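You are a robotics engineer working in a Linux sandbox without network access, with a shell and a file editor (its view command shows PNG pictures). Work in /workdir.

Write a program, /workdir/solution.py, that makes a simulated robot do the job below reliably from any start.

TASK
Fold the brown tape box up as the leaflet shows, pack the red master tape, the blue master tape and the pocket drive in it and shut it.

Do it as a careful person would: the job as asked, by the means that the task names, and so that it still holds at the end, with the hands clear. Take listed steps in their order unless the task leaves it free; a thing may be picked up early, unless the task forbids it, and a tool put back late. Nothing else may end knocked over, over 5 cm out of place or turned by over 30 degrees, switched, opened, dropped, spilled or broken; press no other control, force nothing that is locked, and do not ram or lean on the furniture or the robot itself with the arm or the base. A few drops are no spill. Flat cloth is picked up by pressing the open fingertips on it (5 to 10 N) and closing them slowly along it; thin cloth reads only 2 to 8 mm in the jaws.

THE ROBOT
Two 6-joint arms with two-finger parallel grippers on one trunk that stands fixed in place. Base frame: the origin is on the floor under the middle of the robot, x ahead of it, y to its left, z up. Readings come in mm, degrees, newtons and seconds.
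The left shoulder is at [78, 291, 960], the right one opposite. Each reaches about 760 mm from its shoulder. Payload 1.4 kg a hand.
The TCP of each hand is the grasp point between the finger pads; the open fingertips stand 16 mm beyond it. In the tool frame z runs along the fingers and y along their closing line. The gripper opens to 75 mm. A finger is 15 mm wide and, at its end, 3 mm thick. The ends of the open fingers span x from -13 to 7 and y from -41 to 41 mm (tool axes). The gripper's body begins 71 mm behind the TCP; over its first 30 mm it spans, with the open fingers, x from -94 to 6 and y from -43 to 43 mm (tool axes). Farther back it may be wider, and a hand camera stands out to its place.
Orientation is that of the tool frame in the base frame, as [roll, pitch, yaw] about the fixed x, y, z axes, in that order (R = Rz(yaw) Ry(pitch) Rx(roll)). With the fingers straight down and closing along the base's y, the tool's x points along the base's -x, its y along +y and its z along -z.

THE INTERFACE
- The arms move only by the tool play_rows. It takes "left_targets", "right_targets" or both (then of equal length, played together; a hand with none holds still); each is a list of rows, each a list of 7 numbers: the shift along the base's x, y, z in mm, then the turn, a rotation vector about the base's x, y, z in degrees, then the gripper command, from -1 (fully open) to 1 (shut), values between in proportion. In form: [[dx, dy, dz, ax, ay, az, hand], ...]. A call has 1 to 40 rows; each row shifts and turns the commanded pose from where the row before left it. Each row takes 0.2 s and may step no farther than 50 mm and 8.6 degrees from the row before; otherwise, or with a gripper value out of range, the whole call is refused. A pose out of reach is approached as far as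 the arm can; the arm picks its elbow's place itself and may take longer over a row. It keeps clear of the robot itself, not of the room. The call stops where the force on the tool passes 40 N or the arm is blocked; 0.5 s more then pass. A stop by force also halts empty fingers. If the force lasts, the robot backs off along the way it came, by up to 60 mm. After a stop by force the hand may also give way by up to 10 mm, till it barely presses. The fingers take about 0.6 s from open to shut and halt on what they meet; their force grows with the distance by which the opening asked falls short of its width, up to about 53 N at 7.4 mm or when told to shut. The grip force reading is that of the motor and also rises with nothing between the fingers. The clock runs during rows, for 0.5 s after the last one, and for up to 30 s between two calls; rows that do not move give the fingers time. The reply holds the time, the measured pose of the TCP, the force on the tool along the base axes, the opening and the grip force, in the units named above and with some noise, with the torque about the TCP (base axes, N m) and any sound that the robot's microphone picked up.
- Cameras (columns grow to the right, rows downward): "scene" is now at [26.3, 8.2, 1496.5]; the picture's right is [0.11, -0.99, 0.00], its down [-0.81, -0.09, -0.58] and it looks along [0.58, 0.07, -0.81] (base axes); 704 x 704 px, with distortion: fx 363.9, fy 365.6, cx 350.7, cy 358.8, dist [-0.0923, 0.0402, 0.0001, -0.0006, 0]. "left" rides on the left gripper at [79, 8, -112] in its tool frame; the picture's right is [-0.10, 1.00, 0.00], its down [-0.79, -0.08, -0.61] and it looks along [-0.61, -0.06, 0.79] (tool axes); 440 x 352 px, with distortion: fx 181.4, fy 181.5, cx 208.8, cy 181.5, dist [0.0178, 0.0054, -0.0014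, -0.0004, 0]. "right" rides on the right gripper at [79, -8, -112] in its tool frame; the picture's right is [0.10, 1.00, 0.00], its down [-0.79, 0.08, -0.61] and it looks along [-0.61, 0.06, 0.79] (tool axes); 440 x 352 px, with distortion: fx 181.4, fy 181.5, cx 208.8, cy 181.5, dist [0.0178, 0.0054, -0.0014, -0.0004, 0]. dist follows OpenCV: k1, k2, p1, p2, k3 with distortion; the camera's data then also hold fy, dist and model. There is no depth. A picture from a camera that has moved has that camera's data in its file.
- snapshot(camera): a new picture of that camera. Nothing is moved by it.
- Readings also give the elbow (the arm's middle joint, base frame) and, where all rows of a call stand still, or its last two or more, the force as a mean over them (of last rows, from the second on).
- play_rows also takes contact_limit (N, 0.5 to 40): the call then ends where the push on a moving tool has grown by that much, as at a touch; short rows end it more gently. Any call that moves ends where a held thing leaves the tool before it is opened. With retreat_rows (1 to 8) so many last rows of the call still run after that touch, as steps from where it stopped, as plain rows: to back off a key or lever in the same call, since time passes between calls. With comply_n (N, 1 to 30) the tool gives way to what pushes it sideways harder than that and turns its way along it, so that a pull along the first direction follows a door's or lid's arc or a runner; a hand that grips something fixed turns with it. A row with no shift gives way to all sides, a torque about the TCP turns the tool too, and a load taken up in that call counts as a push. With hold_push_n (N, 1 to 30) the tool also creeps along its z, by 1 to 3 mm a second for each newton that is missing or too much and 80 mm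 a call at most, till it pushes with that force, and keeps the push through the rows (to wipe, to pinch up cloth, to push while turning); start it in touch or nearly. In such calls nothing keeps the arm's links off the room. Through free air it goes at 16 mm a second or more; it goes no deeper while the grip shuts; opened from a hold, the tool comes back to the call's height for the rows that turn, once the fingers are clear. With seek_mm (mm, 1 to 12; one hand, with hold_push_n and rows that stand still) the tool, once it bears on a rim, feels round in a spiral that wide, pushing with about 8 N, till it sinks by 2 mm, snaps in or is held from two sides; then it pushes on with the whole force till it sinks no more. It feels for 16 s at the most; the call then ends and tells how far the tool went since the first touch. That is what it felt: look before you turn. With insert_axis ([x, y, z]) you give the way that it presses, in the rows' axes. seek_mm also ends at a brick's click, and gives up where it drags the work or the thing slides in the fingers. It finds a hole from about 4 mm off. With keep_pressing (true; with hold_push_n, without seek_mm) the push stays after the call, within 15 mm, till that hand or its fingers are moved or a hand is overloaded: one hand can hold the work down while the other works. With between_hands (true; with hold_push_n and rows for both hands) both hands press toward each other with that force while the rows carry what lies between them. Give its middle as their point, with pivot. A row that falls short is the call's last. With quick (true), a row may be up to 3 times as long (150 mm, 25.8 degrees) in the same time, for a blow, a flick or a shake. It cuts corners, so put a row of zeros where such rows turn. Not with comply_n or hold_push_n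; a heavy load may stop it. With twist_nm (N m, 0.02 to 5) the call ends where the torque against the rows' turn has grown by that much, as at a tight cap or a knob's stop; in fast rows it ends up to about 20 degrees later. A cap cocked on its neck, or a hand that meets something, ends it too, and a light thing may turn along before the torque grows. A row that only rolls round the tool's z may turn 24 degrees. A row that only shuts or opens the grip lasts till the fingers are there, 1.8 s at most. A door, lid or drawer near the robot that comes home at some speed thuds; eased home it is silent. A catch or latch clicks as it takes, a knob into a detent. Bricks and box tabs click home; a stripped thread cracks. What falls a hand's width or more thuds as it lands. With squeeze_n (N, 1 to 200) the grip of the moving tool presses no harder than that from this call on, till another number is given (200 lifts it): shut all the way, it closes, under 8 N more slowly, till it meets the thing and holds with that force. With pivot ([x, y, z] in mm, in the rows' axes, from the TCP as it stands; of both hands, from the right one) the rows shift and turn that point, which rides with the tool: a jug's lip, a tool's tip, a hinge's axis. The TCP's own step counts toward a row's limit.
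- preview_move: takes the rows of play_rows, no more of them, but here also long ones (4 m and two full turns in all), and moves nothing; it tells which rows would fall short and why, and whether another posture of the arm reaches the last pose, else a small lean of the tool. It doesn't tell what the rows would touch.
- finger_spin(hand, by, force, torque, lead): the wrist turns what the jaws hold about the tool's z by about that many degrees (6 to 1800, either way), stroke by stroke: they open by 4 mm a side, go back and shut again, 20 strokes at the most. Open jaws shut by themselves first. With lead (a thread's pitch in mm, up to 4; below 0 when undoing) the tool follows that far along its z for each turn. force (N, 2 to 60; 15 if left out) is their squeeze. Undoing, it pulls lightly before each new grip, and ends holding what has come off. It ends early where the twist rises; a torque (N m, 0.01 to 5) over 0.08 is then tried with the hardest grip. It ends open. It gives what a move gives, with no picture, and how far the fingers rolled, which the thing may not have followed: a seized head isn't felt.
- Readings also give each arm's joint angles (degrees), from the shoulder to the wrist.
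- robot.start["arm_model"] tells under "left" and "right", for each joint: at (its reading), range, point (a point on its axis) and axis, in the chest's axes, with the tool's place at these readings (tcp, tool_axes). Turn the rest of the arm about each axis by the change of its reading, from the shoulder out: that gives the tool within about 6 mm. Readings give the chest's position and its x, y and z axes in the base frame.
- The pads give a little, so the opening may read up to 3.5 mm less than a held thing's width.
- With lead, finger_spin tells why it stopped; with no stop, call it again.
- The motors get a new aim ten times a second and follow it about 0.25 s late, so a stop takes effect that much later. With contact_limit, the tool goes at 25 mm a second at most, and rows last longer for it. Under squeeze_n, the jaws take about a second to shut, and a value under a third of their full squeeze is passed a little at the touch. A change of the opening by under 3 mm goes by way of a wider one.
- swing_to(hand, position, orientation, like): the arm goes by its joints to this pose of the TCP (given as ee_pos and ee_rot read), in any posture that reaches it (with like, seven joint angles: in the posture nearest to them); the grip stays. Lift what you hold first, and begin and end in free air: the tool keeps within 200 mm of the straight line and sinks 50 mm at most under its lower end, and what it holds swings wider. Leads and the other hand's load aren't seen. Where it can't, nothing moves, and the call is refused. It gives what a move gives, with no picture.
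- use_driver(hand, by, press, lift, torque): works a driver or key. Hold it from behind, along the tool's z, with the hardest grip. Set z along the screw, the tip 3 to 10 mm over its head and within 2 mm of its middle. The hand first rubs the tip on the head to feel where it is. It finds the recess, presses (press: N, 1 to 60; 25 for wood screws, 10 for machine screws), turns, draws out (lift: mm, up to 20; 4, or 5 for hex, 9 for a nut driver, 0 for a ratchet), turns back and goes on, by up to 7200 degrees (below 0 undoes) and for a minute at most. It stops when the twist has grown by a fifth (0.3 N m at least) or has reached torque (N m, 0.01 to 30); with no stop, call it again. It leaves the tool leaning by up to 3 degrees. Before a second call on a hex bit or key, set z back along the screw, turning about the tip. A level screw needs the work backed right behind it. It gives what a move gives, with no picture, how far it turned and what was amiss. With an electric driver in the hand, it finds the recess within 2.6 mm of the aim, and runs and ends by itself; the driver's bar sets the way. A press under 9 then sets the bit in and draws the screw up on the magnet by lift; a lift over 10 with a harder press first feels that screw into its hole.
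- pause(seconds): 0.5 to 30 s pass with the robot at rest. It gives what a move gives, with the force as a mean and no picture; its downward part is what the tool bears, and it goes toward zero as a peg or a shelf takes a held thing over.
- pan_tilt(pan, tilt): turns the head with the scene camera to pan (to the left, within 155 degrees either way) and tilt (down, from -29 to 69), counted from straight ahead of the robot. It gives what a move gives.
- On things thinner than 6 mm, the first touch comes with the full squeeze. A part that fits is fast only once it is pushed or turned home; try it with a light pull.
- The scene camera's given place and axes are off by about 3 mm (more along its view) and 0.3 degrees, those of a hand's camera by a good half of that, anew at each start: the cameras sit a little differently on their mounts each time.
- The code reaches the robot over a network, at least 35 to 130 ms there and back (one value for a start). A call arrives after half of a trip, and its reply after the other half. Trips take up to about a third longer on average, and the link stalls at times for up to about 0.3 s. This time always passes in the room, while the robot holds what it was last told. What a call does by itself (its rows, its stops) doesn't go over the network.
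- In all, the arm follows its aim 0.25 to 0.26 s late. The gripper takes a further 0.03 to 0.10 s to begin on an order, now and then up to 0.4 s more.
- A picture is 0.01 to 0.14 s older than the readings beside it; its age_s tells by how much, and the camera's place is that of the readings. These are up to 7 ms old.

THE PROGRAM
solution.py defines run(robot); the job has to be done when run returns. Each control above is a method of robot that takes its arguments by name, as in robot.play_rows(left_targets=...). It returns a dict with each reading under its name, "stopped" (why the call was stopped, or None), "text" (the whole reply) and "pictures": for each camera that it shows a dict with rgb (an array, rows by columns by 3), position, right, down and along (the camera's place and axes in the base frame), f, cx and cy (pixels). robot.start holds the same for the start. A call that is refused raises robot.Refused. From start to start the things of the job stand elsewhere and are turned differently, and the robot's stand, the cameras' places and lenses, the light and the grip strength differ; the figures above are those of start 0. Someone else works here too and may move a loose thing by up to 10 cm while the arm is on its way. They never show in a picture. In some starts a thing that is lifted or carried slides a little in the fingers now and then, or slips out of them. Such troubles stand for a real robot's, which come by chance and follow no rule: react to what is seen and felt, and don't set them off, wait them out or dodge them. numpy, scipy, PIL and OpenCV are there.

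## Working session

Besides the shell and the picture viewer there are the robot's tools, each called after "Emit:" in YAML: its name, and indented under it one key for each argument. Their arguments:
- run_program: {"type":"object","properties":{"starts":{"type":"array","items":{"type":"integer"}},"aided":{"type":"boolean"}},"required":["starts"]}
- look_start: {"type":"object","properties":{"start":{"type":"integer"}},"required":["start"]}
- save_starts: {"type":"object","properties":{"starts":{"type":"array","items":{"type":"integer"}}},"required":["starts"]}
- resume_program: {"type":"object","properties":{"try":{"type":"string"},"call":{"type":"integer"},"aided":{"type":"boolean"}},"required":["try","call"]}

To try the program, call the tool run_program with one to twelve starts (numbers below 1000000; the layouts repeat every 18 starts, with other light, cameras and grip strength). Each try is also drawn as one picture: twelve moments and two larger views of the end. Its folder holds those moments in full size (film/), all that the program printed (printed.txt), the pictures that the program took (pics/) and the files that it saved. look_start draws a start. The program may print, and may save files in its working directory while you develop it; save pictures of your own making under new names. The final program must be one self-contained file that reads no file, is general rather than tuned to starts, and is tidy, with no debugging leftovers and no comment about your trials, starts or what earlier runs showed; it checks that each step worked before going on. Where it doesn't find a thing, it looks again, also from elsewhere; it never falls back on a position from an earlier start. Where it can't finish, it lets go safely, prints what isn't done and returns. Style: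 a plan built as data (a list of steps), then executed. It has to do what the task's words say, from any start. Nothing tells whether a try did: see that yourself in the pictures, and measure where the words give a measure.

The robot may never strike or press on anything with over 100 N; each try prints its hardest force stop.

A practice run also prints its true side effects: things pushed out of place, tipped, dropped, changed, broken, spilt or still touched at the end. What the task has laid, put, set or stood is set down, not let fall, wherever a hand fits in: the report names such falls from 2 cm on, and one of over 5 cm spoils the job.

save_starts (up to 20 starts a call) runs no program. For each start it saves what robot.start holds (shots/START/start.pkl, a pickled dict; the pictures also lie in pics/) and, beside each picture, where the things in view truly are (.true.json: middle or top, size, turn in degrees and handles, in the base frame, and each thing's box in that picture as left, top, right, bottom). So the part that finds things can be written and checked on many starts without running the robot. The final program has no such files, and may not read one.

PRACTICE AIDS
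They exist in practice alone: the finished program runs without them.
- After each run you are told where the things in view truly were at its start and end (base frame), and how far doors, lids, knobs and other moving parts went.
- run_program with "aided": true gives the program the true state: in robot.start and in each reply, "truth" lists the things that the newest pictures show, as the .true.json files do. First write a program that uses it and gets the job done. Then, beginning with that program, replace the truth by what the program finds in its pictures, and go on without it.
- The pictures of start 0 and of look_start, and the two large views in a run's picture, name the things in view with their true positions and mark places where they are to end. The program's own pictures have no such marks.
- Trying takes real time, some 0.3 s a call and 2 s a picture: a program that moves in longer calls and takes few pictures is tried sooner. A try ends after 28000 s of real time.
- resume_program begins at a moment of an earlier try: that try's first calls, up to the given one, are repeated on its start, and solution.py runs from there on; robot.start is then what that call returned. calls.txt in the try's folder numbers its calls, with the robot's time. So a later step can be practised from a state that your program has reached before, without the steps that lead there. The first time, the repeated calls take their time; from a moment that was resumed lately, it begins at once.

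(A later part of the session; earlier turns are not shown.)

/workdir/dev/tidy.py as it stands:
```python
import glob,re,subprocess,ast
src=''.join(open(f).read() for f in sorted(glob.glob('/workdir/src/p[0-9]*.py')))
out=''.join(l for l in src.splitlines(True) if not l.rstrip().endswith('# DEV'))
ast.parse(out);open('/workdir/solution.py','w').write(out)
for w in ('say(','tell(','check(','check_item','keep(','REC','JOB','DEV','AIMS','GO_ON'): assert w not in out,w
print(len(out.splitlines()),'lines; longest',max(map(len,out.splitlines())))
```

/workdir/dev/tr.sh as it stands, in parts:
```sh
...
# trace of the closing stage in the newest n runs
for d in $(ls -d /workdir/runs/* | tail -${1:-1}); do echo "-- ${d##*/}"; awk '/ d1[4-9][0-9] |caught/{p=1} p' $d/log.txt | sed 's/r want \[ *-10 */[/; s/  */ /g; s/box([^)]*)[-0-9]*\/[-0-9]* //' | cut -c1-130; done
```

Emit:
resume_program:
  try: "060_start118"
  call: 227
  aided: true

```text
start 118: the program ran to its end; ended at 657 s after 109 calls; force stops 2, the hardest at 40 N; side effects: none; picture: runs/077_start118/film.png
truly, at the start (base frame, mm): brown tape box middle [530.0, 78.0, 751.0], turned 27.0 degrees; master tape middle [407.0, -374.0, 758.0], turned -90.0 degrees; brown tape box inside top [529.0, 80.0, 753.0], turned 27.0 degrees; master tape middle [476.0, -271.0, 758.0], turned -92.0 degrees; pocket drive middle [603.0, -180.0, 758.0], turned 155.0 degrees; brown tape box left back ear middle [370.0, 132.0, 751.0], turned to 0.0 degrees (shut 90.0, open 0.0); brown tape box left side middle [426.0, 24.0, 751.0], turned to 0.0 degrees (shut 90.0, open 0.0); brown tape box left lid wing middle [322.0, 244.0, 751.0], turned to 0.0 degrees (shut 90.0, open 0.0); brown tape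 box left front ear middle [482.0, -84.0, 751.0], turned to -0.0 degrees (shut 90.0, open 0.0); brown tape box back wall middle [473.0, 187.0, 751.0], turned to -0.0 degrees (shut 90.0, open 0.0); brown tape box lid middle [419.0, 291.0, 751.0], turned to 0.0 degrees (shut 90.0, open 0.0); brown tape box wall top middle [599.0, -56.0, 751.0], turned to -0.0 degrees (shut 90.0, open 0.0); brown tape box inner wall middle [612.0, -81.0, 751.0], turned to -0.0 degrees (shut 90.0, open 0.0); brown tape box front wall middle [586.0, -30.0, 751.0], turned to -0.0 degrees (shut 90.0, open 0.0); brown tape box lid flap middle [367.0, 390.0, 751.0], turned to 0.0 degrees (shut 90.0, open 0.0); brown tape box right back ear middle [577.0, 240.0, 751.0], turned to 0.0 degrees (shut 90.0, open 0.0)
truly, at the end (base frame, mm): brown tape box middle [406.0, 123.0, 752.0], turned 0.0 degrees; master tape middle [407.0, -374.0, 758.0], turned -90.0 degrees; brown tape box inside top [406.0, 125.0, 753.0], turned 0.0 degrees; master tape middle [476.0, -271.0, 758.0], turned -92.0 degrees; pocket drive middle [383.0, -234.0, 758.0], turned -180.0 degrees; brown tape box left lid wing middle [298.0, 366.0, 752.0], turned to 0.0 degrees (shut 90.0, open 0.0); brown tape box lid flap middle [405.0, 475.0, 752.0], turned to 0.1 degrees (shut 90.0, open 0.0); brown tape box lid middle [406.0, 363.0, 751.0], turned to 0.1 degrees (shut 90.0, open 0.0); brown tape box left back ear middle [343.0, 214.0, 777.0], turned to 93.9 degrees (shut 90.0, open 0.0); brown tape box back wall middle [406.0, 246.0, 752.0], turned to -0.1 degrees (shut 90.0, open 0.0); brown tape box left side middle [314.0, 123.0, 777.0], turned to 90.0 degrees (shut 90.0, open 0.0); brown tape box right lid wing middle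 [513.0, 366.0, 752.0], turned to 0.1 degrees (shut 90.0, open 0.0); brown tape box right back ear middle [469.0, 217.0, 778.0], turned to 89.9 degrees (shut 90.0, open 0.0)
truly, parts that move: brown tape box left back ear turns from 90 (shut) to 0 (open) degrees: 0 at the start, -13.8 to 165.2 on the way, 93.9 at the end; brown tape box left side turns from 90 (shut) to 0 (open) degrees: 0 at the start, 0 to 141.7 on the way, 90 at the end; brown tape box left lid wing turns from 90 (shut) to 0 (open) degrees: 0 at the start, 0 to 0 on the way, 0 at the end; brown tape box left front ear turns from 90 (shut) to 0 (open) degrees: -0 at the start, -13.7 to 151.1 on the way, 89.6 at the end; brown tape box back wall turns from 90 (shut) to 0 (open) degrees: -0 at the start, -1 to 1.8 on the way, -0.1 at the end; brown tape box lid turns from 90 (shut) to 0 (open) degrees: 0 at the start, -0.1 to 0.7 on the way, 0.1 at the end; brown tape box wall top turns from 90 (shut) to 0 (open) degrees: -0 at the start, -0.1 to 98.2 on the way, 86.9 at the end; brown tape box inner wall turns from 90 (shut) to 0 (open) degrees: -0 at the start, -0 to 108.7 on the way, 92.3 at the end
trouble: the inner wall did not lock
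The box is folded, packed and shut.
```

```bash
cd /workdir; awk '/===== roll/,/END/' runs/077_start118/log.txt | cut -c1-170 | grep -v " d[0-9]* r[0-9]* m"
```

```text
#5 ===== roll and lock the front wall t=456 
#13   moved box(399,119,1)-1/0 
#20 lifted l want [-64 -96  58] is [-63 -95  57] F [-1  1  0] w2 box(397,117,20)-1/9 fS=84 fFE=86 nFE=90 
#21 under r want [ -10 -188   12] is [  -9 -190    9] F [ 1 -1  0] w0 box(390,123,20)2/9 nFE=87 
#25 look l    0.62 0.75 s5 n195 d[-1.6 10.9  1.3] 
#27 square l want [-35  45   1] is [-43  47  -1] F [ 2 -1 19] w56 box(392,126,0)3/0 nS=91 FW=6 WT=3 IW=2 
#29 s0.0 r want [ -10 -100   79] is [-10 -91  87] F [ 1 -2  1] w62 box(394,130,0)5/0 fFE=89 FW=89 nFE=90 WT=6 IW=6 
#30 s-2.4 r want [ -10 -100   79] is [-10 -93  81] F [1 0 0] w62  
#32   hinge error 9
#39 f0 r want [-10 -99  38] is [ -10 -100   30] F [-1 -2  5] w40 fFE=92 nFE=91 WT=98 IW=19 
#40   (the held thing left the tool;)
#41 f1 r want [-10 -99  24] is [ -10 -101   21] F [-2 -5  6] w32 fFE=91 IW=43 
#42   (the held thing left the tool;)
#43 f1 r want [-10 -99  14] is [-10 -99  16] F [2 0 4] w28 FW=89 IW=57 
#44 f1 r want [-10 -99  10] is [-10 -98  16] F [-2 -6  4] w22 box(394,131,0)5/0 WT=95 IW=65 
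#44 SABOTAGE 2
#45 off r want [-10 -89 118] is [-12 -90 113] F [-2 -2 -1] w36 fS=84 fFE=86 FW=52 nFE=87 WT=56 IW=32 
#54 TROUBLE the inner wall did not lock box(398,130,0)5/0 nS=82 
#62 look l    0.62 0.80 s0 n215 d[-2.7  8.3  0.2] WT:41/56 IW:49/32
#67   moved box(402,121,1)0/0 
#70 look l    0.78 0.79 s3 n199 d[-3.   8.2 -0.3] WT:39/56 IW:49/32
#72 square l want [-35  45   1] is [-43  47  -1] F [ 3 -1 20] w54 box(401,121,0)-1/0 nS=90 
#75 look r    0.92 0.83 s1 n235 d[-1.   7.7  1. ] WT:40/56 IW:49/32
#76 caught r want [-10 -99  40] is [ -8 -93  49] F [ 0 -6  2] w58 fFE=95 FW=90 nFE=90 WT=55 
#77 f0 r want [-10 -99  46] is [ -8 -93  47] F [-2 -6  2] w46 box(401,123,0)0/0 nFE=93 
#78 f-0 r want [-10 -99  40] is [ -8 -92  33] F [-1 -4  2] w41 fS=87 WT=71 IW=42 
#79 f0 r want [-10 -99  38] is [ -8 -96  21] F [-1 -2  2] w39 fFE=89 FW=87 nFE=90 WT=82 IW=52 
#80 f2 r want [-10 -99  38] is [ -9 -96  23] F [-2  0  1] w39  
#81 f4 r want [-10 -99  38] is [ -9 -96  25] F [-1 -1  1] w39 IW=48 
#82 f6 r want [-10 -99  24] is [-10 -95  25] F [-2 -4  2] w32 fS=89 WT=87 IW=51 
#83 f6 r want [-10 -99  14] is [ -8 -93  25] F [-2 -3  2] w27 FW=89 WT=93 IW=53 
#84 f4 r want [-10 -99  14] is [ -9 -93  24] F [-2 -3  3] w27  
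#85 f3 r want [-10 -99  14] is [ -9 -94  21] F [-2 -2  3] w27 WT=96 
#86 f1 r want [-10 -99  10] is [ -9 -91  17] F [ 2 -1  4] w22 IW=63 
#87 f0 r want [-10 -99  10] is [ -9 -92  16] F [1 0 4] w22 WT=94 IW=66 
#88 shut r want [-10 -99  10] is [ -9 -92  17] F [3 1 3] w8 box(401,124,0)0/0 WT=71 IW=109 
#92 shut r want [-10 -99  10] is [ -9 -92  15] F [-1 -2  1] w8 WT=82 IW=99 
#94 off r want [-10 -95 118] is [-12 -94 117] F [ 0  0 -1] w26  
#105 top r want [-10 -81  48] is [-10 -84  45] F [ 1  1 17] w0 box(406,123,1)0/0 WT=87 IW=92 
#109 END 
```

```bash
cd /workdir; awk '/===== shut the lid/,/END/' runs/076_start111/log.txt | cut -c1-170 | sed -n 18,75p; for s in 118 121 138 144 159 185 193 198 199 202 7; do echo $s $(grep -h "flap off\|#[0-9]* 118 l" runs/076_start$s/log.txt | sed 's/.*w[0-9]* //' | tr '\n' '|'); done; grep -h "lid" runs/06[5-8]*/printed.txt | sort | uniq -c
```

```text
#633 out r want [   0 -132   96] is [   1 -133   95] F [-1  0  0] w41 box(401,-70,0)-1/0  
#634 press l want [-10 -56  56] is [-23 -30  19] F [ 1 -1  8] w0  
#638 look s  overview  0.90 0.88 s11 n504 d[1.1 3.9 0.8] lid:14/24
#638 TROUBLE the lid does not stay shut fl=70 
#647 clamp r want [  0 -94  32] is [ -3 -94  29] F [ 0 -1  7] w9 box(401,-68,0)-1/0  
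#650 look l    0.70 0.56 s2 n284 d[ 1.9  1.2 -0. ] 
#651 under l want [-10 295  25] is [-12 295  24] F [-2 -1  2] w0  
#652 118 l want [-10  28 189] is [-12  23 189] F [-2  2 -2] w0 lid=26 
#654 horn r want [  0 -90  54] is [  1 -91  52] F [0 1 2] w40 box(401,-69,0)-1/0  
#655 160 l want [-10 -45 108] is [-12 -45 102] F [-1  0  0] w0  
#656 swept r want [  0 -90  54] is [  1 -91  49] F [0 1 2] w40  
#657 f[0. 0.] l want [-10 -50  96] is [-16 -43  74] F [0 0 1] w0  
#658 f[0. 6.] l want [-10 -50  96] is [-12 -58  93] F [-1  1  0] w0  
#659 f[0. 7.] l want [-10 -53  83] is [-10 -61  87] F [ 1 -1  1] w0  
#660 f[0. 6.] l want [-10 -55  72] is [-17 -49  57] F [0 0 0] w0  
#661 f[0. 8.] l want [-10 -55  72] is [-12 -54  63] F [ 3 -3  0] w0  
#662 f[0. 8.] l want [-10 -55  72] is [-13 -54  62] F [ 1 -1  0] w0  
#662 tucked r want [  0 -90  54] is [  1 -92  49] F [-1  1  2] w40  
#663 out r want [   0 -132   96] is [  -1 -130   96] F [ 0  0 -1] w40 box(401,-73,0)-1/0  
#664 press l want [-10 -56  56] is [-23 -31  19] F [ 2 -1 10] w0 box(401,-72,0)-1/0  
#668 look s  overview  0.90 0.88 s8 n504 d[1.2 2.  1.1] lid:14/25
#668 TROUBLE the lid does not stay shut  
#677 clamp r want [  0 -94  32] is [ -3 -94  29] F [-1 -1  6] w9 IW=94 
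#680 look l    0.66 0.59 s2 n267 d[ 1.6  1.4 -0. ] lid:16/25
#681 under l want [-10 295  25] is [-12 295  25] F [ 1  0 -1] w0  
#682 118 l want [-10  28 189] is [-10  23 187] F [-2  1 -1] w0  
#684 horn r want [  0 -89  54] is [ -1 -91  52] F [-1  1  3] w40  
#685 160 l want [-10 -45 108] is [-11 -45 102] F [ 0 -1  0] w0  
#686 swept r want [  0 -89  54] is [  0 -92  49] F [0 2 2] w40 box(401,-74,0)-1/0  
#687 f[0. 0.] l want [-10 -50  96] is [-16 -43  74] F [0 0 0] w0  
#688 f[0. 6.] l want [-10 -50  96] is [-11 -58  93] F [-2  3  0] w0  
#689 f[0. 7.] l want [-10 -53  83] is [ -9 -60  88] F [ 3 -1  1] w0  
#690 f[0. 6.] l want [-10 -55  72] is [-15 -51  57] F [ 2 -2  0] w0  
#691 f[0. 8.] l want [-10 -55  72] is [-13 -55  59] F [ 1  0 -1] w0  
#692 f[0. 8.] l want [-10 -55  72] is [-13 -54  59] F [0 1 0] w0  
#692 tucked r want [  0 -89  54] is [  0 -93  49] F [-1  2  1] w40  
#693 out r want [   0 -132   96] is [  -1 -132   95] F [0 0 0] w40 box(401,-76,0)-1/0  
#694 press l want [-10 -56  56] is [-23 -30  18] F [ 0 -1  7] w0  
#698 look s  overview  0.90 0.88 s9 n502 d[1.5 2.6 1. ] lid:15/26
#698 TROUBLE the lid does not stay shut  
#707 clamp r want [  0 -94  32] is [ -2 -94  29] F [0 0 6] w9 box(401,-75,0)-1/0  
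#710 look l    0.68 0.53 s1 n271 d[1.6 1.3 0.1] lid:17/26
#711 under l want [-10 295  25] is [-12 295  26] F [0 1 0] w0  
#712 118 l want [-10  28 189] is [-11  24 188] F [1 0 0] w0 lid=27 
#714 horn r want [  0 -90  54] is [  0 -90  52] F [-2  2  2] w40 WT=85 
#715 160 l want [-10 -45 108] is [-11 -43 101] F [-1  0  0] w0  
#716 swept r want [  0 -90  54] is [  0 -91  49] F [-1  2  2] w40 box(401,-76,0)-1/0  
#717 f[0. 0.] l want [-10 -50  96] is [-16 -41  73] F [ 2 -2  0] w0  
#718 f[0. 6.] l want [-10 -50  96] is [ -7 -57  98] F [-2  3 -1] w0  
#719 f[0. 6.] l want [-10 -53  83] is [-11 -55  82] F [ 2 -1  1] w0  
#720 f[0. 6.] l want [-10 -55  72] is [-14 -50  59] F [ 1 -1  0] w0  
#721 f[0. 8.] l want [-10 -55  72] is [-14 -53  60] F [1 0 0] w0  
#722 f[0. 8.] l want [-10 -55  72] is [-15 -54  60] F [0 0 0] w0  
#722 tucked r want [  0 -90  54] is [  0 -92  49] F [1 2 2] w40  
#723 out r want [   0 -132   96] is [  -1 -132   95] F [ 0  0 -1] w40 box(401,-79,0)-1/0  
#724 press l want [-10 -56  56] is [-24 -29  17] F [ 0 -2  9] w0  
#728 look s  overview  0.90 0.87 s9 n503 d[1.2 2.3 1. ] lid:15/27
#728 TROUBLE the lid does not stay shut  
118
121 box(400,-58,0)-1/0 lid=-1 fl=68 |box(400,-58,1)-1/0 lid=30 |
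138 box(400,-53,0)0/0 lid=-1 fl=66 |lid=30 |
144 box(400,-53,0)-1/0 lid=-1 fl=70 |box(400,-53,1)-1/0 BW=90 lid=30 |
159 box(400,-60,0)-1/0 lid=-1 fl=66 |lid=29 |
185 box(398,-53,0)0/0 lid=-1 fl=70 |BW=90 lid=29 |
193 box(407,-53,0)-1/0 lid=-1 fl=69 |lid=31 |
198 box(402,-53,0)-1/0 lid=-1 fl=69 |lid=29 |
199 box(403,-60,0)-1/0 lid=-1 fl=68 |lid=30 |
202 box(399,-59,0)0/0 fl=66 lid=-1 |BW=90 lid=30 |
7 box(396,-56,0)-1/0 lid=-1 fl=64 |BW=90 lid=29 |
      2 Not done: pack the blue tape; pack the pocket drive; press the front wall home; shut the lid (the blue tape could not be picked up).
      1 Not done: roll and lock the front wall; fold up the far wing; fold up the near wing; fold up the flap; pack the red tape; pack the blue tape; pack the pocket drive; press the front wall home; shut the lid (a move was stopped: stopped in row 1 (right hand): the force on the tool passed its limit at 40 N (the readings are from after the stop); the commanded pose is now the measured one).
```

```bash
cd /workdir; grep -n "fBE=" runs/076_start111/log.txt | sed 's/^\([0-9]*\):\(#[0-9]*\) \([a-zA-Z=]*\).*\(fBE=[-0-9]*\).*/\2 \3 \4/' | tr '\n' ';'; echo; for s in 121 138 144 159 185 193 198 199 202 7; do echo $s $(grep -o "fBE=[-0-9]*" runs/076_start$s/log.txt | tail -4| tr '\n' ' ') $(grep -o "nBE=[-0-9]*" runs/076_start$s/log.txt | tail -3| tr '\n' ' '); done; ls runs/076_start111/pics | sed -n '95,135p' | tr '\n' ' '; grep -n "ITEMS =\|^THICK" src/*.py; grep -n "back ear" src/p3_box.py; cat dev/png.py
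```

```text
#108  fBE=-19;#114 ===== fBE=-6;#211  fBE=-8;#213  fBE=154;#222  fBE=89;#579 put fBE=86;#580 TROUBLE fBE=80;
121 fBE=-11 fBE=-13 fBE=157 fBE=90 nBE=-6 nBE=164 nBE=94
138 fBE=-5 fBE=-10 fBE=152 fBE=88 nBE=165 nBE=94 nBE=93
144 fBE=-6 fBE=152 fBE=88 nBE=-5 nBE=165 nBE=94
159 fBE=-11 fBE=-15 fBE=153 fBE=88 nBE=-4 nBE=165 nBE=94
185 fBE=-13 fBE=-8 fBE=154 fBE=89 nBE=-8 nBE=164 nBE=94
193 fBE=-13 fBE=-6 fBE=154 fBE=88 nBE=-4 nBE=165 nBE=94
198 fBE=-11 fBE=-6 fBE=157 fBE=91 nBE=-6 nBE=164 nBE=94
199 fBE=-8 fBE=-11 fBE=155 fBE=89 nBE=-4 nBE=165 nBE=94
202 fBE=0 fBE=-5 fBE=154 fBE=88 nBE=-12 nBE=164 nBE=93
7 fBE=-16 fBE=-6 fBE=154 fBE=89 nBE=-8 nBE=165 nBE=94
239_left.json 239_left.png 248_left.json 248_left.png 251_left.json 251_left.png 260_left.json 260_left.png 269_left.json 269_left.png 279_scene.json 279_scene.png 282_left.json 282_left.png 287_scene.json 287_scene.png 290_right.json 290_right.png 293_left.json 293_left.png 299_left.json 299_left.png 302_left.json 302_left.png 336_scene.json 336_scene.png 339_right.json 339_right.png 344_scene.json 344_scene.png 347_right.json 347_right.png 352_scene.json 352_scene.png 355_scene.json 355_scene.png 357_left.json 357_left.png 366_scene.json 366_scene.png 368_left.json src/p4_eyes.py:141:ITEMS = {"pocket drive": (96.0, 50.0), "red tape": (80.0, 58.0), "blue tape": (80.0, 58.0)}
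src/p4_eyes.py:142:THICK = 16.0
36:        add(name + " back ear", name + " side", (0, 93), (1, 0),
import sys;sys.path.insert(0,'/workdir/dev')
from full import *
import json
def parked():
    return {h:joints_for(h,PARKED[h],DOWN,TIP,np.zeros(12)) for h in HANDS}
def load(f):
    p=json.load(open(f[:-4]+'.json'));p={k:np.array(v,float) if k in('position','right','down','along') else v for k,v in p.items()}
    p['rgb']=cv2.imread(f)[:,:,::-1].copy()
    return mkview(dict(cam='scene',pic=p,joints=parked(),openings={h:75 for h in HANDS},laden={h:False for h in HANDS}))
def distinct(ms,n=4):
    o=[]
    for s,p in ms:
        if all(np.hypot(*(p[:2]-q[:2]))>30 for _,q in o): o.append((s,p))
        if len(o)==n: break
    return o
if __name__=='__main__':
  for f in sys.argv[1:]:
    v=load(f);E=Eyes(FakeRig());import time;t=time.time()
    M=E.match(v,list(ITEMS),vec(500,-170),380,2.5,np.arange(0,180,6.));print(f,'%.1fs'%(time.time()-t))
    for n in ITEMS: print(' ',n,[('%.2f'%s,p.round().tolist(),'%.2f'%E.refine(v,n,p)[0]) for s,p in distinct(M[n])])
```

```bash
cd /workdir; python3 dev/tidy.py; grep -n "DEV\|say(\|tell(\|REC\|sabotage\|JOB\|dev_" solution.py; wc -l solution.py; python3 -m pyflakes solution.py 2>&1 | head; timeout 300 python3 dev/dry.py 2>&1 | tail -8; sed -n '/^def follow/,/^WALL_TOP/p;/^def slip_to/,/^def bend_over/p' solution.py; head -30 solution.py
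```

```text
2094 lines; longest 163
2094 solution.py
python3.13: No module named pyflakes
10  104 drag put dragbox put put put {'lock_front:r': [3, 0]}
11  104 put drag put dragbox put put put {'lock_front:r': [4, 0]}
12  104 put put put {'lock_front:r': [4, 0]}
13  104 drag dragbox dragbox put put put {'lock_front:r': [3, 0]}
14  104 put dragbox put put put {'lock_front:r': [4, 0]}
15  104 put drag drag put dragbox put put put {'lock_front:r': [3, 0]}
16  104 put put put put put {'lock_front:r': [4, 0]}
17  104 drag drag put dragbox put put put {'lock_front:r': [5, 0], 'set_down:r': [4, 0]}
def follow(job, hand, goals, gain=0.15, near=7.0):
    """Goes through goals one call at a time and adds force where the hand stays too high or too low."""
    rig, extra = job.rig, 0.0
    for goal in goals:
        for _ in range(3):
            rig.go(hand, goal.but(force=goal.force + extra * Z))
            lag = goal.place[2] + FLEX * (goal.force[2] + extra) - rig.where(hand, goal.point)[2]
            if rig.width(hand) > goal.opening + 10 and rig.reading[hand + "_grasp_force"] > 20:
                raise Trouble("card is jammed in the jaws")
            extra = np.clip(extra + gain * lag, -8, 8)
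            if abs(lag) < near:
                break


WALL_TOP = vec(-10, -97, 52.5)
def slip_to(rig, hand, goal):
    """Slides a fingertip that sticks on upright card to a goal's height, by a force that grows until it gives."""
    extra = 0.0
    for _ in range(7):
        rig.go(hand, goal.but(force=goal.force + extra * Z))
        lag = goal.place[2] - rig.where(hand, goal.point)[2]
        if abs(lag) < 4.5:
            break
        extra = np.sign(lag) * (abs(extra) + 1.0 if extra * lag > 0 else min(2.5, 0.3 * abs(lag)))
    rig.go(hand, goal.but(force=goal.force + 0.3 * extra * Z))


def bend_over(job, bent):
"""Folds a roll-end card box from its flat blank, packs two tapes and a drive in it and shuts it.

The box, its creases and the errors of the soft arms are tracked by fitting a model of the blank to the pictures.
PLAN, at the end, lists the steps; each one looks whether it has worked and is tried again if not.
"""
import contextlib
import copy
import itertools
import re

import numpy as np
import cv2
from scipy.ndimage import map_coordinates
from scipy.spatial import ConvexHull
from scipy.spatial.transform import Rotation

X, Y, Z = np.eye(3)
HANDS = ("left", "right")


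def vec(*values):
    return np.array(values, float)


def unit(v):
    v = np.asarray(v, float)
    return v / (np.linalg.norm(v) + 1e-12)


def turn(rotvec):
```

```bash
cd /workdir; cp solution.py /tmp/solution_078.py; rm -rf /tmp/src_078; cp -r src /tmp/src_078; md5sum solution.py
```

```text
9ac3fce740d8b5da0e9f69511fd84511  solution.py
```

Emit:
run_program:
  starts: [216,217,218,219,220,221,222,223,224,225,226,227]
  aided: false

```text
start 216: the program ran to its end; ended at 1330 s after 688 calls; force stops 1, the hardest at 40 N; side effects: none; picture: runs/078_start216/film.png
truly, at the start (base frame, mm): brown tape box middle [473.0, 196.0, 751.0], turned -17.0 degrees; master tape middle [380.0, -229.0, 758.0], turned -100.0 degrees; brown tape box inside top [474.0, 197.0, 753.0], turned -17.0 degrees; master tape middle [735.0, -81.0, 758.0], turned -60.0 degrees; pocket drive middle [519.0, -97.0, 758.0], turned 22.0 degrees; brown tape box left front ear middle [325.0, 113.0, 751.0], turned to -0.0 degrees (shut 90.0, open 0.0); brown tape box left side middle [361.0, 230.0, 751.0], turned to 0.0 degrees (shut 90.0, open 0.0); brown tape box front wall middle [437.0, 79.0, 751.0], turned to -0.0 degrees (shut 90.0, open 0.0); brown tape box wall top middle [428.0, 51.0, 751.0], turned to 0.0 degrees (shut 90.0, open 0.0); brown tape box inner wall middle [420.0, 24.0, 751.0], turned to 0.0 degrees (shut 90.0, open 0.0); brown tape box left back ear middle [398.0, 347.0, 751.0], turned to 0.0 degrees (shut 90.0, open 0.0); brown tape box right front ear middle [548.0, 44.0, 751.0], turned to -0.0 degrees (shut 90.0, open 0.0); brown tape box back wall middle [509.0, 312.0, 751.0], turned to -0.0 degrees (shut 90.0, open 0.0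); brown tape box right side middle [585.0, 161.0, 751.0], turned to 0.0 degrees (shut 90.0, open 0.0); brown tape box right back ear middle [621.0, 277.0, 751.0], turned to 0.0 degrees (shut 90.0, open 0.0); brown tape box left lid wing middle [443.0, 459.0, 751.0], turned to 0.0 degrees (shut 90.0, open 0.0)
truly, at the end (base frame, mm): brown tape box middle [402.0, -68.0, 751.0], turned -1.0 degrees; master tape middle [438.0, -99.0, 761.0], turned -91.0 degrees; brown tape box inside top [402.0, -66.0, 753.0], turned -1.0 degrees; master tape middle [362.0, -101.0, 761.0], turned 89.0 degrees; pocket drive middle [396.0, -20.0, 761.0], turned -2.0 degrees; brown tape box wall top middle [400.0, -161.0, 803.0], turned to 89.0 degrees (shut 90.0, open 0.0); brown tape box front wall middle [400.0, -165.0, 777.0], turned to 89.4 degrees (shut 90.0, open 0.0); brown tape box inner wall middle [401.0, -158.0, 778.0], turned to 90.2 degrees (shut 90.0, open 0.0); brown tape box lid flap middle [401.0, -153.0, 775.0], turned to 85.5 degrees (shut 90.0, open 0.0); brown tape box right front ear middle [463.0, -162.0, 777.0], turned to 89.6 degrees (shut 90.0, open 0.0); brown tape box left side middle [310.0, -67.0, 777.0], turned to 90.0 degrees (shut 90.0, open 0.0)
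truly, parts that move: brown tape box left front ear turns from 90 (shut) to 0 (open) degrees: -0 at the start, -8.2 to 151.1 on the way, 89.6 at the end; brown tape box left side turns from 90 (shut) to 0 (open) degrees: 0 at the start, 0 to 140.2 on the way, 90 at the end; brown tape box front wall turns from 90 (shut) to 0 (open) degrees: -0 at the start, -6.5 to 91.4 on the way, 89.4 at the end; brown tape box wall top turns from 90 (shut) to 0 (open) degrees: 0 at the start, -0.2 to 98.2 on the way, 89 at the end; brown tape box inner wall turns from 90 (shut) to 0 (open) degrees: 0 at the start, 0 to 110.3 on the way, 90.2 at the end; brown tape box left back ear turns from 90 (shut) to 0 (open) degrees: 0 at the start, -8.5 to 165.1 on the way, 92.7 at the end; brown tape box right front ear turns from 90 (shut) to 0 (open) degrees: -0 at the start, -4.1 to 146.3 on the way, 89.6 at the end; brown tape box back wall turns from 90 (shut) to 0 (open) degrees: -0 at the start, -2 to 1.7 on the way, 0 at the end
trouble: a move was stopped: stopped in row 3 (right hand): the held thing left the tool; the commanded pose is now the measured one
The box is folded, packed and shut.

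start 217: the program ran to its end; ended at 1295 s after 646 calls; force stops 0; side effects: none; picture: runs/078_start217/film.png
truly, at the start (base frame, mm): brown tape box middle [331.0, 238.0, 751.0], turned -1.0 degrees; master tape middle [309.0, -217.0, 758.0], turned -99.0 degrees; brown tape box inside top [331.0, 239.0, 753.0], turned -1.0 degrees; master tape middle [509.0, -84.0, 758.0], turned -125.0 degrees; pocket drive middle [659.0, -80.0, 758.0], turned -162.0 degrees; brown tape box front wall middle [328.0, 115.0, 751.0], turned to -0.0 degrees (shut 90.0, open 0.0); brown tape box wall top middle [328.0, 87.0, 751.0], turned to -0.0 degrees (shut 90.0, open 0.0); brown tape box inner wall middle [327.0, 58.0, 751.0], turned to 0.0 degrees (shut 90.0, open 0.0); brown tape box left front ear middle [211.0, 118.0, 751.0], turned to -0.0 degrees (shut 90.0, open 0.0); brown tape box right front ear middle [445.0, 112.0, 751.0], turned to -0.0 degrees (shut 90.0, open 0.0); brown tape box left side middle [214.0, 241.0, 751.0], turned to 0.0 degrees (shut 90.0, open 0.0); brown tape box right side middle [448.0, 235.0, 751.0], turned to 0.0 degrees (shut 90.0, open 0.0); brown tape box back wall middle [334.0, 360.0, 751.0], turned to -0.0 degrees (shut 90.0, open 0.0); brown tape box left back ear middle [217.0, 362.0, 751.0], turned to 0.0 degrees (shut 90.0, open 0.0); brown tape box right back ear middle [451.0, 357.0, 751.0], turned to 0.0 degrees (shut 90.0, open 0.0); brown tape box lid middle [337.0, 477.0, 751.0], turned to 0.0 degrees (shut 90.0, open 0.0)
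truly, at the end (base frame, mm): brown tape box middle [397.0, -65.0, 751.0], turned 0.0 degrees; master tape middle [433.0, -98.0, 761.0], turned -91.0 degrees; brown tape box inside top [397.0, -63.0, 753.0], turned 0.0 degrees; master tape middle [355.0, -97.0, 761.0], turned -88.0 degrees; pocket drive middle [392.0, -15.0, 761.0], turned -180.0 degrees; brown tape box wall top middle [397.0, -159.0, 803.0], turned to 89.0 degrees (shut 90.0, open 0.0); brown tape box front wall middle [397.0, -162.0, 777.0], turned to 89.4 degrees (shut 90.0, open 0.0); brown tape box inner wall middle [397.0, -155.0, 778.0], turned to 90.2 degrees (shut 90.0, open 0.0); brown tape box lid flap middle [397.0, -150.0, 775.0], turned to 85.5 degrees (shut 90.0, open 0.0)
truly, parts that move: brown tape box front wall turns from 90 (shut) to 0 (open) degrees: -0 at the start, -1.9 to 90.9 on the way, 89.4 at the end; brown tape box wall top turns from 90 (shut) to 0 (open) degrees: -0 at the start, -0.2 to 98.3 on the way, 89 at the end; brown tape box inner wall turns from 90 (shut) to 0 (open) degrees: 0 at the start, 0 to 108.4 on the way, 90.2 at the end; brown tape box left front ear turns from 90 (shut) to 0 (open) degrees: -0 at the start, -26.1 to 152.1 on the way, 89.6 at the end; brown tape box right front ear turns from 90 (shut) to 0 (open) degrees: -0 at the start, -26.2 to 151.5 on the way, 89.6 at the end; brown tape box left side turns from 90 (shut) to 0 (open) degrees: 0 at the start, 0 to 145.8 on the way, 89.6 at the end; brown tape box right side turns from 90 (shut) to 0 (open) degrees: 0 at the start, 0 to 145.9 on the way, 89.6 at the end; brown tape box back wall turns from 90 (shut) to 0 (open) degrees: -0 at the start, -1.5 to 1.6 on the way, 0 at the end
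The box is folded, packed and shut.

start 218: the program ran to its end; ended at 1214 s after 597 calls; force stops 0; side effects: none; picture: runs/078_start218/film.png
truly, at the start (base frame, mm): brown tape box middle [396.0, 18.0, 751.0], turned 31.0 degrees; master tape middle [401.0, -340.0, 758.0], turned -48.0 degrees; brown tape box inside top [395.0, 19.0, 753.0], turned 31.0 degrees; master tape middle [438.0, -197.0, 761.0], turned -91.0 degrees; pocket drive middle [609.0, -185.0, 758.0], turned 33.0 degrees; brown tape box left back ear middle [234.0, 63.0, 751.0], turned to 0.0 degrees (shut 90.0, open 0.0); brown tape box left side middle [295.0, -42.0, 751.0], turned to 0.0 degrees (shut 90.0, open 0.0); brown tape box back wall middle [334.0, 123.0, 751.0], turned to -0.0 degrees (shut 90.0, open 0.0); brown tape box left front ear middle [358.0, -147.0, 751.0], turned to 0.0 degrees (shut 90.0, open 0.0); brown tape box left lid wing middle [180.0, 172.0, 751.0], turned to 0.0 degrees (shut 90.0, open 0.0); brown tape box lid middle [274.0, 224.0, 751.0], turned to 0.0 degrees (shut 90.0, open 0.0); brown tape box inner wall middle [488.0, -137.0, 751.0], turned to -0.0 degrees (shut 90.0, open 0.0); brown tape box front wall middle [459.0, -87.0, 752.0], turned to 0.0 degrees (shut 90.0, open 0.0); brown tape box wall top middle [473.0, -112.0, 752.0], turned to -0.0 degrees (shut 90.0, open 0.0); brown tape box right back ear middle [435.0, 182.0, 751.0], turned to 0.0 degrees (shut 90.0, open 0.0); brown tape box right side middle [497.0, 78.0, 752.0], turned to -0.0 degrees (shut 90.0, open 0.0)
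truly, at the end (base frame, mm): brown tape box middle [401.0, -67.0, 751.0], turned 0.0 degrees; master tape middle [438.0, -101.0, 761.0], turned 92.0 degrees; brown tape box inside top [401.0, -66.0, 753.0], turned 0.0 degrees; master tape middle [361.0, -101.0, 761.0], turned -90.0 degrees; pocket drive middle [392.0, -18.0, 761.0], turned 0.0 degrees; brown tape box wall top middle [401.0, -161.0, 803.0], turned to 86.0 degrees (shut 90.0, open 0.0); brown tape box front wall middle [401.0, -164.0, 777.0], turned to 89.5 degrees (shut 90.0, open 0.0); brown tape box inner wall middle [401.0, -157.0, 778.0], turned to 93.2 degrees (shut 90.0, open 0.0); brown tape box lid flap middle [401.0, -153.0, 777.0], turned to 86.0 degrees (shut 90.0, open 0.0); brown tape box left side middle [309.0, -68.0, 777.0], turned to 89.6 degrees (shut 90.0, open 0.0); brown tape box right front ear middle [464.0, -160.0, 777.0], turned to 89.6 degrees (shut 90.0, open 0.0)
truly, parts that move: brown tape box left back ear turns from 90 (shut) to 0 (open) degrees: 0 at the start, -25.4 to 164.3 on the way, 92.6 at the end; brown tape box left side turns from 90 (shut) to 0 (open) degrees: 0 at the start, 0 to 145.5 on the way, 89.6 at the end; brown tape box back wall turns from 90 (shut) to 0 (open) degrees: -0 at the start, -1.4 to 1.7 on the way, 0 at the end; brown tape box left front ear turns from 90 (shut) to 0 (open) degrees: 0 at the start, -25.5 to 152.5 on the way, 89.6 at the end; brown tape box left lid wing turns from 90 (shut) to 0 (open) degrees: 0 at the start, 0 to 161.9 on the way, 92.7 at the end; brown tape box lid turns from 90 (shut) to 0 (open) degrees: 0 at the start, -1.1 to 94.4 on the way, 93.8 at the end; brown tape box inner wall turns from 90 (shut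) to 0 (open) degrees: -0 at the start, -0 to 109.9 on the way, 93.2 at the end; brown tape box front wall turns from 90 (shut) to 0 (open) degrees: 0 at the start, -3.5 to 91.3 on the way, 89.5 at the end
trouble: the lid does not stay shut
The box is folded, packed and shut.

start 219: the program ran to its end; ended at 1226 s after 630 calls; force stops 0; side effects: none; picture: runs/078_start219/film.png
truly, at the start (base frame, mm): brown tape box middle [503.0, 188.0, 751.0], turned 8.0 degrees; master tape middle [390.0, -104.0, 758.0], turned 150.0 degrees; brown tape box inside top [503.0, 189.0, 753.0], turned 8.0 degrees; master tape middle [473.0, -275.0, 758.0], turned 6.0 degrees; pocket drive middle [512.0, -102.0, 758.0], turned -81.0 degrees; brown tape box left side middle [387.0, 172.0, 751.0], turned to 0.0 degrees (shut 90.0, open 0.0); brown tape box left front ear middle [403.0, 51.0, 751.0], turned to -0.0 degrees (shut 90.0, open 0.0); brown tape box left back ear middle [371.0, 293.0, 751.0], turned to 0.0 degrees (shut 90.0, open 0.0); brown tape box front wall middle [519.0, 66.0, 751.0], turned to -0.0 degrees (shut 90.0, open 0.0); brown tape box back wall middle [487.0, 309.0, 751.0], turned to -0.0 degrees (shut 90.0, open 0.0); brown tape box wall top middle [523.0, 38.0, 751.0], turned to -0.0 degrees (shut 90.0, open 0.0); brown tape box inner wall middle [527.0, 10.0, 751.0], turned to -0.0 degrees (shut 90.0, open 0.0); brown tape box left lid wing middle [365.0, 414.0, 751.0], turned to 0.0 degrees (shut 90.0, open 0.0); brown tape box lid middle [472.0, 425.0, 751.0], turned to 0.0 degrees (shut 90.0, open 0.0); brown tape box right side middle [619.0, 203.0, 751.0], turned to 0.0 degrees (shut 90.0, open 0.0); brown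 tape box right front ear middle [635.0, 81.0, 751.0], turned to -0.0 degrees (shut 90.0, open 0.0)
truly, at the end (base frame, mm): brown tape box middle [393.0, -67.0, 751.0], turned 0.0 degrees; master tape middle [430.0, -98.0, 761.0], turned -89.0 degrees; brown tape box inside top [393.0, -65.0, 753.0], turned 0.0 degrees; master tape middle [353.0, -100.0, 761.0], turned 90.0 degrees; pocket drive middle [386.0, -18.0, 761.0], turned 1.0 degrees; brown tape box wall top middle [394.0, -160.0, 803.0], turned to 89.8 degrees (shut 90.0, open 0.0); brown tape box front wall middle [394.0, -163.0, 777.0], turned to 89.4 degrees (shut 90.0, open 0.0); brown tape box inner wall middle [394.0, -156.0, 777.0], turned to 89.4 degrees (shut 90.0, open 0.0); brown tape box lid flap middle [394.0, -152.0, 775.0], turned to 85.5 degrees (shut 90.0, open 0.0); brown tape box left side middle [302.0, -67.0, 777.0], turned to 89.6 degrees (shut 90.0, open 0.0); brown tape box right front ear middle [456.0, -160.0, 777.0], turned to 89.6 degrees (shut 90.0, open 0.0); brown tape box left lid wing middle [308.0, -63.0, 779.0], turned to 94.1 degrees (shut 90.0, open 0.0)
truly, parts that move: brown tape box left side turns from 90 (shut) to 0 (open) degrees: 0 at the start, 0 to 149.6 on the way, 89.6 at the end; brown tape box left front ear turns from 90 (shut) to 0 (open) degrees: -0 at the start, -39.4 to 151.8 on the way, 89.6 at the end; brown tape box left back ear turns from 90 (shut) to 0 (open) degrees: 0 at the start, -39.4 to 164.5 on the way, 92 at the end; brown tape box front wall turns from 90 (shut) to 0 (open) degrees: -0 at the start, -4 to 90.9 on the way, 89.4 at the end; brown tape box back wall turns from 90 (shut) to 0 (open) degrees: -0 at the start, -1.9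 to 1.2 on the way, 0 at the end; brown tape box wall top turns from 90 (shut) to 0 (open) degrees: -0 at the start, -0.3 to 98.3 on the way, 89.8 at the end; brown tape box inner wall turns from 90 (shut) to 0 (open) degrees: -0 at the start, -0 to 108.9 on the way, 89.4 at the end; brown tape box left lid wing turns from 90 (shut) to 0 (open) degrees: 0 at the start, 0 to 163.9 on the way, 94.1 at the end
The box is folded, packed and shut.

start 220: the program ran to its end; ended at 1085 s after 558 calls; force stops 0; side effects: none; picture: runs/078_start220/film.png
truly, at the start (base frame, mm): brown tape box middle [394.0, 42.0, 752.0], turned 13.0 degrees; master tape middle [416.0, -272.0, 758.0], turned -10.0 degrees; brown tape box inside top [394.0, 43.0, 753.0], turned 13.0 degrees; master tape middle [473.0, -385.0, 758.0], turned -96.0 degrees; pocket drive middle [329.0, -387.0, 758.0], turned -90.0 degrees; brown tape box left side middle [280.0, 16.0, 752.0], turned to -0.0 degrees (shut 90.0, open 0.0); brown tape box left front ear middle [306.0, -103.0, 752.0], turned to -0.0 degrees (shut 90.0, open 0.0); brown tape box left back ear middle [253.0, 135.0, 752.0], turned to -0.0 degrees (shut 90.0, open 0.0); brown tape box front wall middle [420.0, -78.0, 752.0], turned to -0.0 degrees (shut 90.0, open 0.0); brown tape box back wall middle [367.0, 161.0, 752.0], turned to -0.1 degrees (shut 90.0, open 0.0); brown tape box wall top middle [427.0, -106.0, 752.0], turned to -0.0 degrees (shut 90.0, open 0.0); brown tape box inner wall middle [433.0, -134.0, 752.0], turned to 0.0 degrees (shut 90.0, open 0.0); brown tape box right side middle [508.0, 67.0, 752.0], turned to -0.0 degrees (shut 90.0, open 0.0); brown tape box left lid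 wing middle [237.0, 256.0, 752.0], turned to 0.0 degrees (shut 90.0, open 0.0); brown tape box right front ear middle [535.0, -52.0, 752.0], turned to -0.0 degrees (shut 90.0, open 0.0); brown tape box right back ear middle [482.0, 186.0, 752.0], turned to -0.0 degrees (shut 90.0, open 0.0)
truly, at the end (base frame, mm): brown tape box middle [404.0, -60.0, 751.0], turned 0.0 degrees; master tape middle [440.0, -96.0, 761.0], turned 91.0 degrees; brown tape box inside top [404.0, -58.0, 753.0], turned 0.0 degrees; master tape middle [365.0, -95.0, 761.0], turned -90.0 degrees; pocket drive middle [401.0, -12.0, 761.0], turned 0.0 degrees; brown tape box wall top middle [404.0, -153.0, 803.0], turned to 84.4 degrees (shut 90.0, open 0.0); brown tape box front wall middle [404.0, -157.0, 777.0], turned to 89.5 degrees (shut 90.0, open 0.0); brown tape box inner wall middle [404.0, -149.0, 778.0], turned to 94.8 degrees (shut 90.0, open 0.0); brown tape box lid flap middle [404.0, -145.0, 775.0], turned to 85.4 degrees (shut 90.0, open 0.0); brown tape box right front ear middle [467.0, -153.0, 777.0], turned to 89.6 degrees (shut 90.0, open 0.0)
truly, parts that move: brown tape box left side turns from 90 (shut) to 0 (open) degrees: -0 at the start, -0 to 148.4 on the way, 89.6 at the end; brown tape box left front ear turns from 90 (shut) to 0 (open) degrees: -0 at the start, -33.5 to 151.8 on the way, 89.6 at the end; brown tape box left back ear turns from 90 (shut) to 0 (open) degrees: -0 at the start, -33.4 to 164.4 on the way, 92.4 at the end; brown tape box front wall turns from 90 (shut) to 0 (open) degrees: -0 at the start, -2.9 to 90.7 on the way, 89.5 at the end; brown tape box back wall turns from 90 (shut) to 0 (open) degrees: -0.1 at the start, -1.9 to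 1.4 on the way, 0 at the end; brown tape box wall top turns from 90 (shut) to 0 (open) degrees: -0 at the start, -0.2 to 98.4 on the way, 84.4 at the end; brown tape box inner wall turns from 90 (shut) to 0 (open) degrees: 0 at the start, 0 to 107.4 on the way, 94.8 at the end; brown tape box right side turns from 90 (shut) to 0 (open) degrees: -0 at the start, -0 to 145.8 on the way, 89.6 at the end
The box is folded, packed and shut.

start 221: the program ran to its end; ended at 1256 s after 635 calls; force stops 0; side effects: none; picture: runs/078_start221/film.png
truly, at the start (base frame, mm): brown tape box middle [461.0, 178.0, 751.0], turned -19.0 degrees; master tape middle [380.0, -98.0, 758.0], turned 16.0 degrees; brown tape box inside top [461.0, 180.0, 753.0], turned -19.0 degrees; master tape middle [622.0, -43.0, 758.0], turned -172.0 degrees; pocket drive middle [559.0, -135.0, 758.0], turned -16.0 degrees; brown tape box inner wall middle [402.0, 9.0, 751.0], turned to 0.0 degrees (shut 90.0, open 0.0); brown tape box wall top middle [411.0, 36.0, 751.0], turned to 0.0 degrees (shut 90.0, open 0.0); brown tape box left front ear middle [310.0, 101.0, 751.0], turned to -0.0 degrees (shut 90.0, open 0.0); brown tape box left side middle [350.0, 217.0, 751.0], turned to 0.0 degrees (shut 90.0, open 0.0); brown tape box front wall middle [420.0, 63.0, 751.0], turned to -0.0 degrees (shut 90.0, open 0.0); brown tape box right front ear middle [531.0, 24.0, 751.0], turned to -0.0 degrees (shut 90.0, open 0.0); brown tape box left back ear middle [390.0, 332.0, 751.0], turned to 0.0 degrees (shut 90.0, open 0.0); brown tape box back wall middle [501.0, 294.0, 751.0], turned to -0.0 degrees (shut 90.0, open 0.0); brown tape box right side middle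 [571.0, 140.0, 751.0], turned to 0.0 degrees (shut 90.0, open 0.0); brown tape box left lid wing middle [439.0, 443.0, 751.0], turned to 0.0 degrees (shut 90.0, open 0.0); brown tape box right back ear middle [611.0, 255.0, 751.0], turned to 0.0 degrees (shut 90.0, open 0.0)
truly, at the end (base frame, mm): brown tape box middle [398.0, -69.0, 751.0], turned 0.0 degrees; master tape middle [435.0, -102.0, 761.0], turned 91.0 degrees; brown tape box inside top [398.0, -67.0, 753.0], turned 0.0 degrees; master tape middle [357.0, -101.0, 761.0], turned -91.0 degrees; pocket drive middle [392.0, -22.0, 761.0], turned 0.0 degrees; brown tape box wall top middle [398.0, -162.0, 803.0], turned to 89.9 degrees (shut 90.0, open 0.0); brown tape box front wall middle [398.0, -165.0, 777.0], turned to 89.4 degrees (shut 90.0, open 0.0); brown tape box inner wall middle [398.0, -158.0, 777.0], turned to 89.3 degrees (shut 90.0, open 0.0); brown tape box lid flap middle [398.0, -154.0, 775.0], turned to 85.4 degrees (shut 90.0, open 0.0); brown tape box right front ear middle [460.0, -162.0, 777.0], turned to 89.6 degrees (shut 90.0, open 0.0); brown tape box left side middle [307.0, -68.0, 777.0], turned to 89.6 degrees (shut 90.0, open 0.0)
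truly, parts that move: brown tape box inner wall turns from 90 (shut) to 0 (open) degrees: 0 at the start, -0.1 to 110.1 on the way, 89.3 at the end; brown tape box wall top turns from 90 (shut) to 0 (open) degrees: 0 at the start, -0.2 to 98.2 on the way, 89.9 at the end; brown tape box left front ear turns from 90 (shut) to 0 (open) degrees: -0 at the start, -21.7 to 151.7 on the way, 89.6 at the end; brown tape box left side turns from 90 (shut) to 0 (open) degrees: 0 at the start, 0 to 144.2 on the way, 89.6 at the end; brown tape box front wall turns from 90 (shut) to 0 (open) degrees: -0 at the start, -1.8 to 90.6 on the way, 89.4 at the end; brown tape box right front ear turns from 90 (shut) to 0 (open) degrees: -0 at the start, -46.3 to 147.9 on the way, 89.6 at the end; brown tape box left back ear turns from 90 (shut) to 0 (open) degrees: 0 at the start, -21.6 to 164.7 on the way, 92.5 at the end; brown tape box back wall turns from 90 (shut) to 0 (open) degrees: -0 at the start, -1 to 1.3 on the way, 0 at the end
The box is folded, packed and shut.

start 222: the program ran to its end; ended at 1355 s after 702 calls; force stops 0; side effects: none; picture: runs/078_start222/film.png
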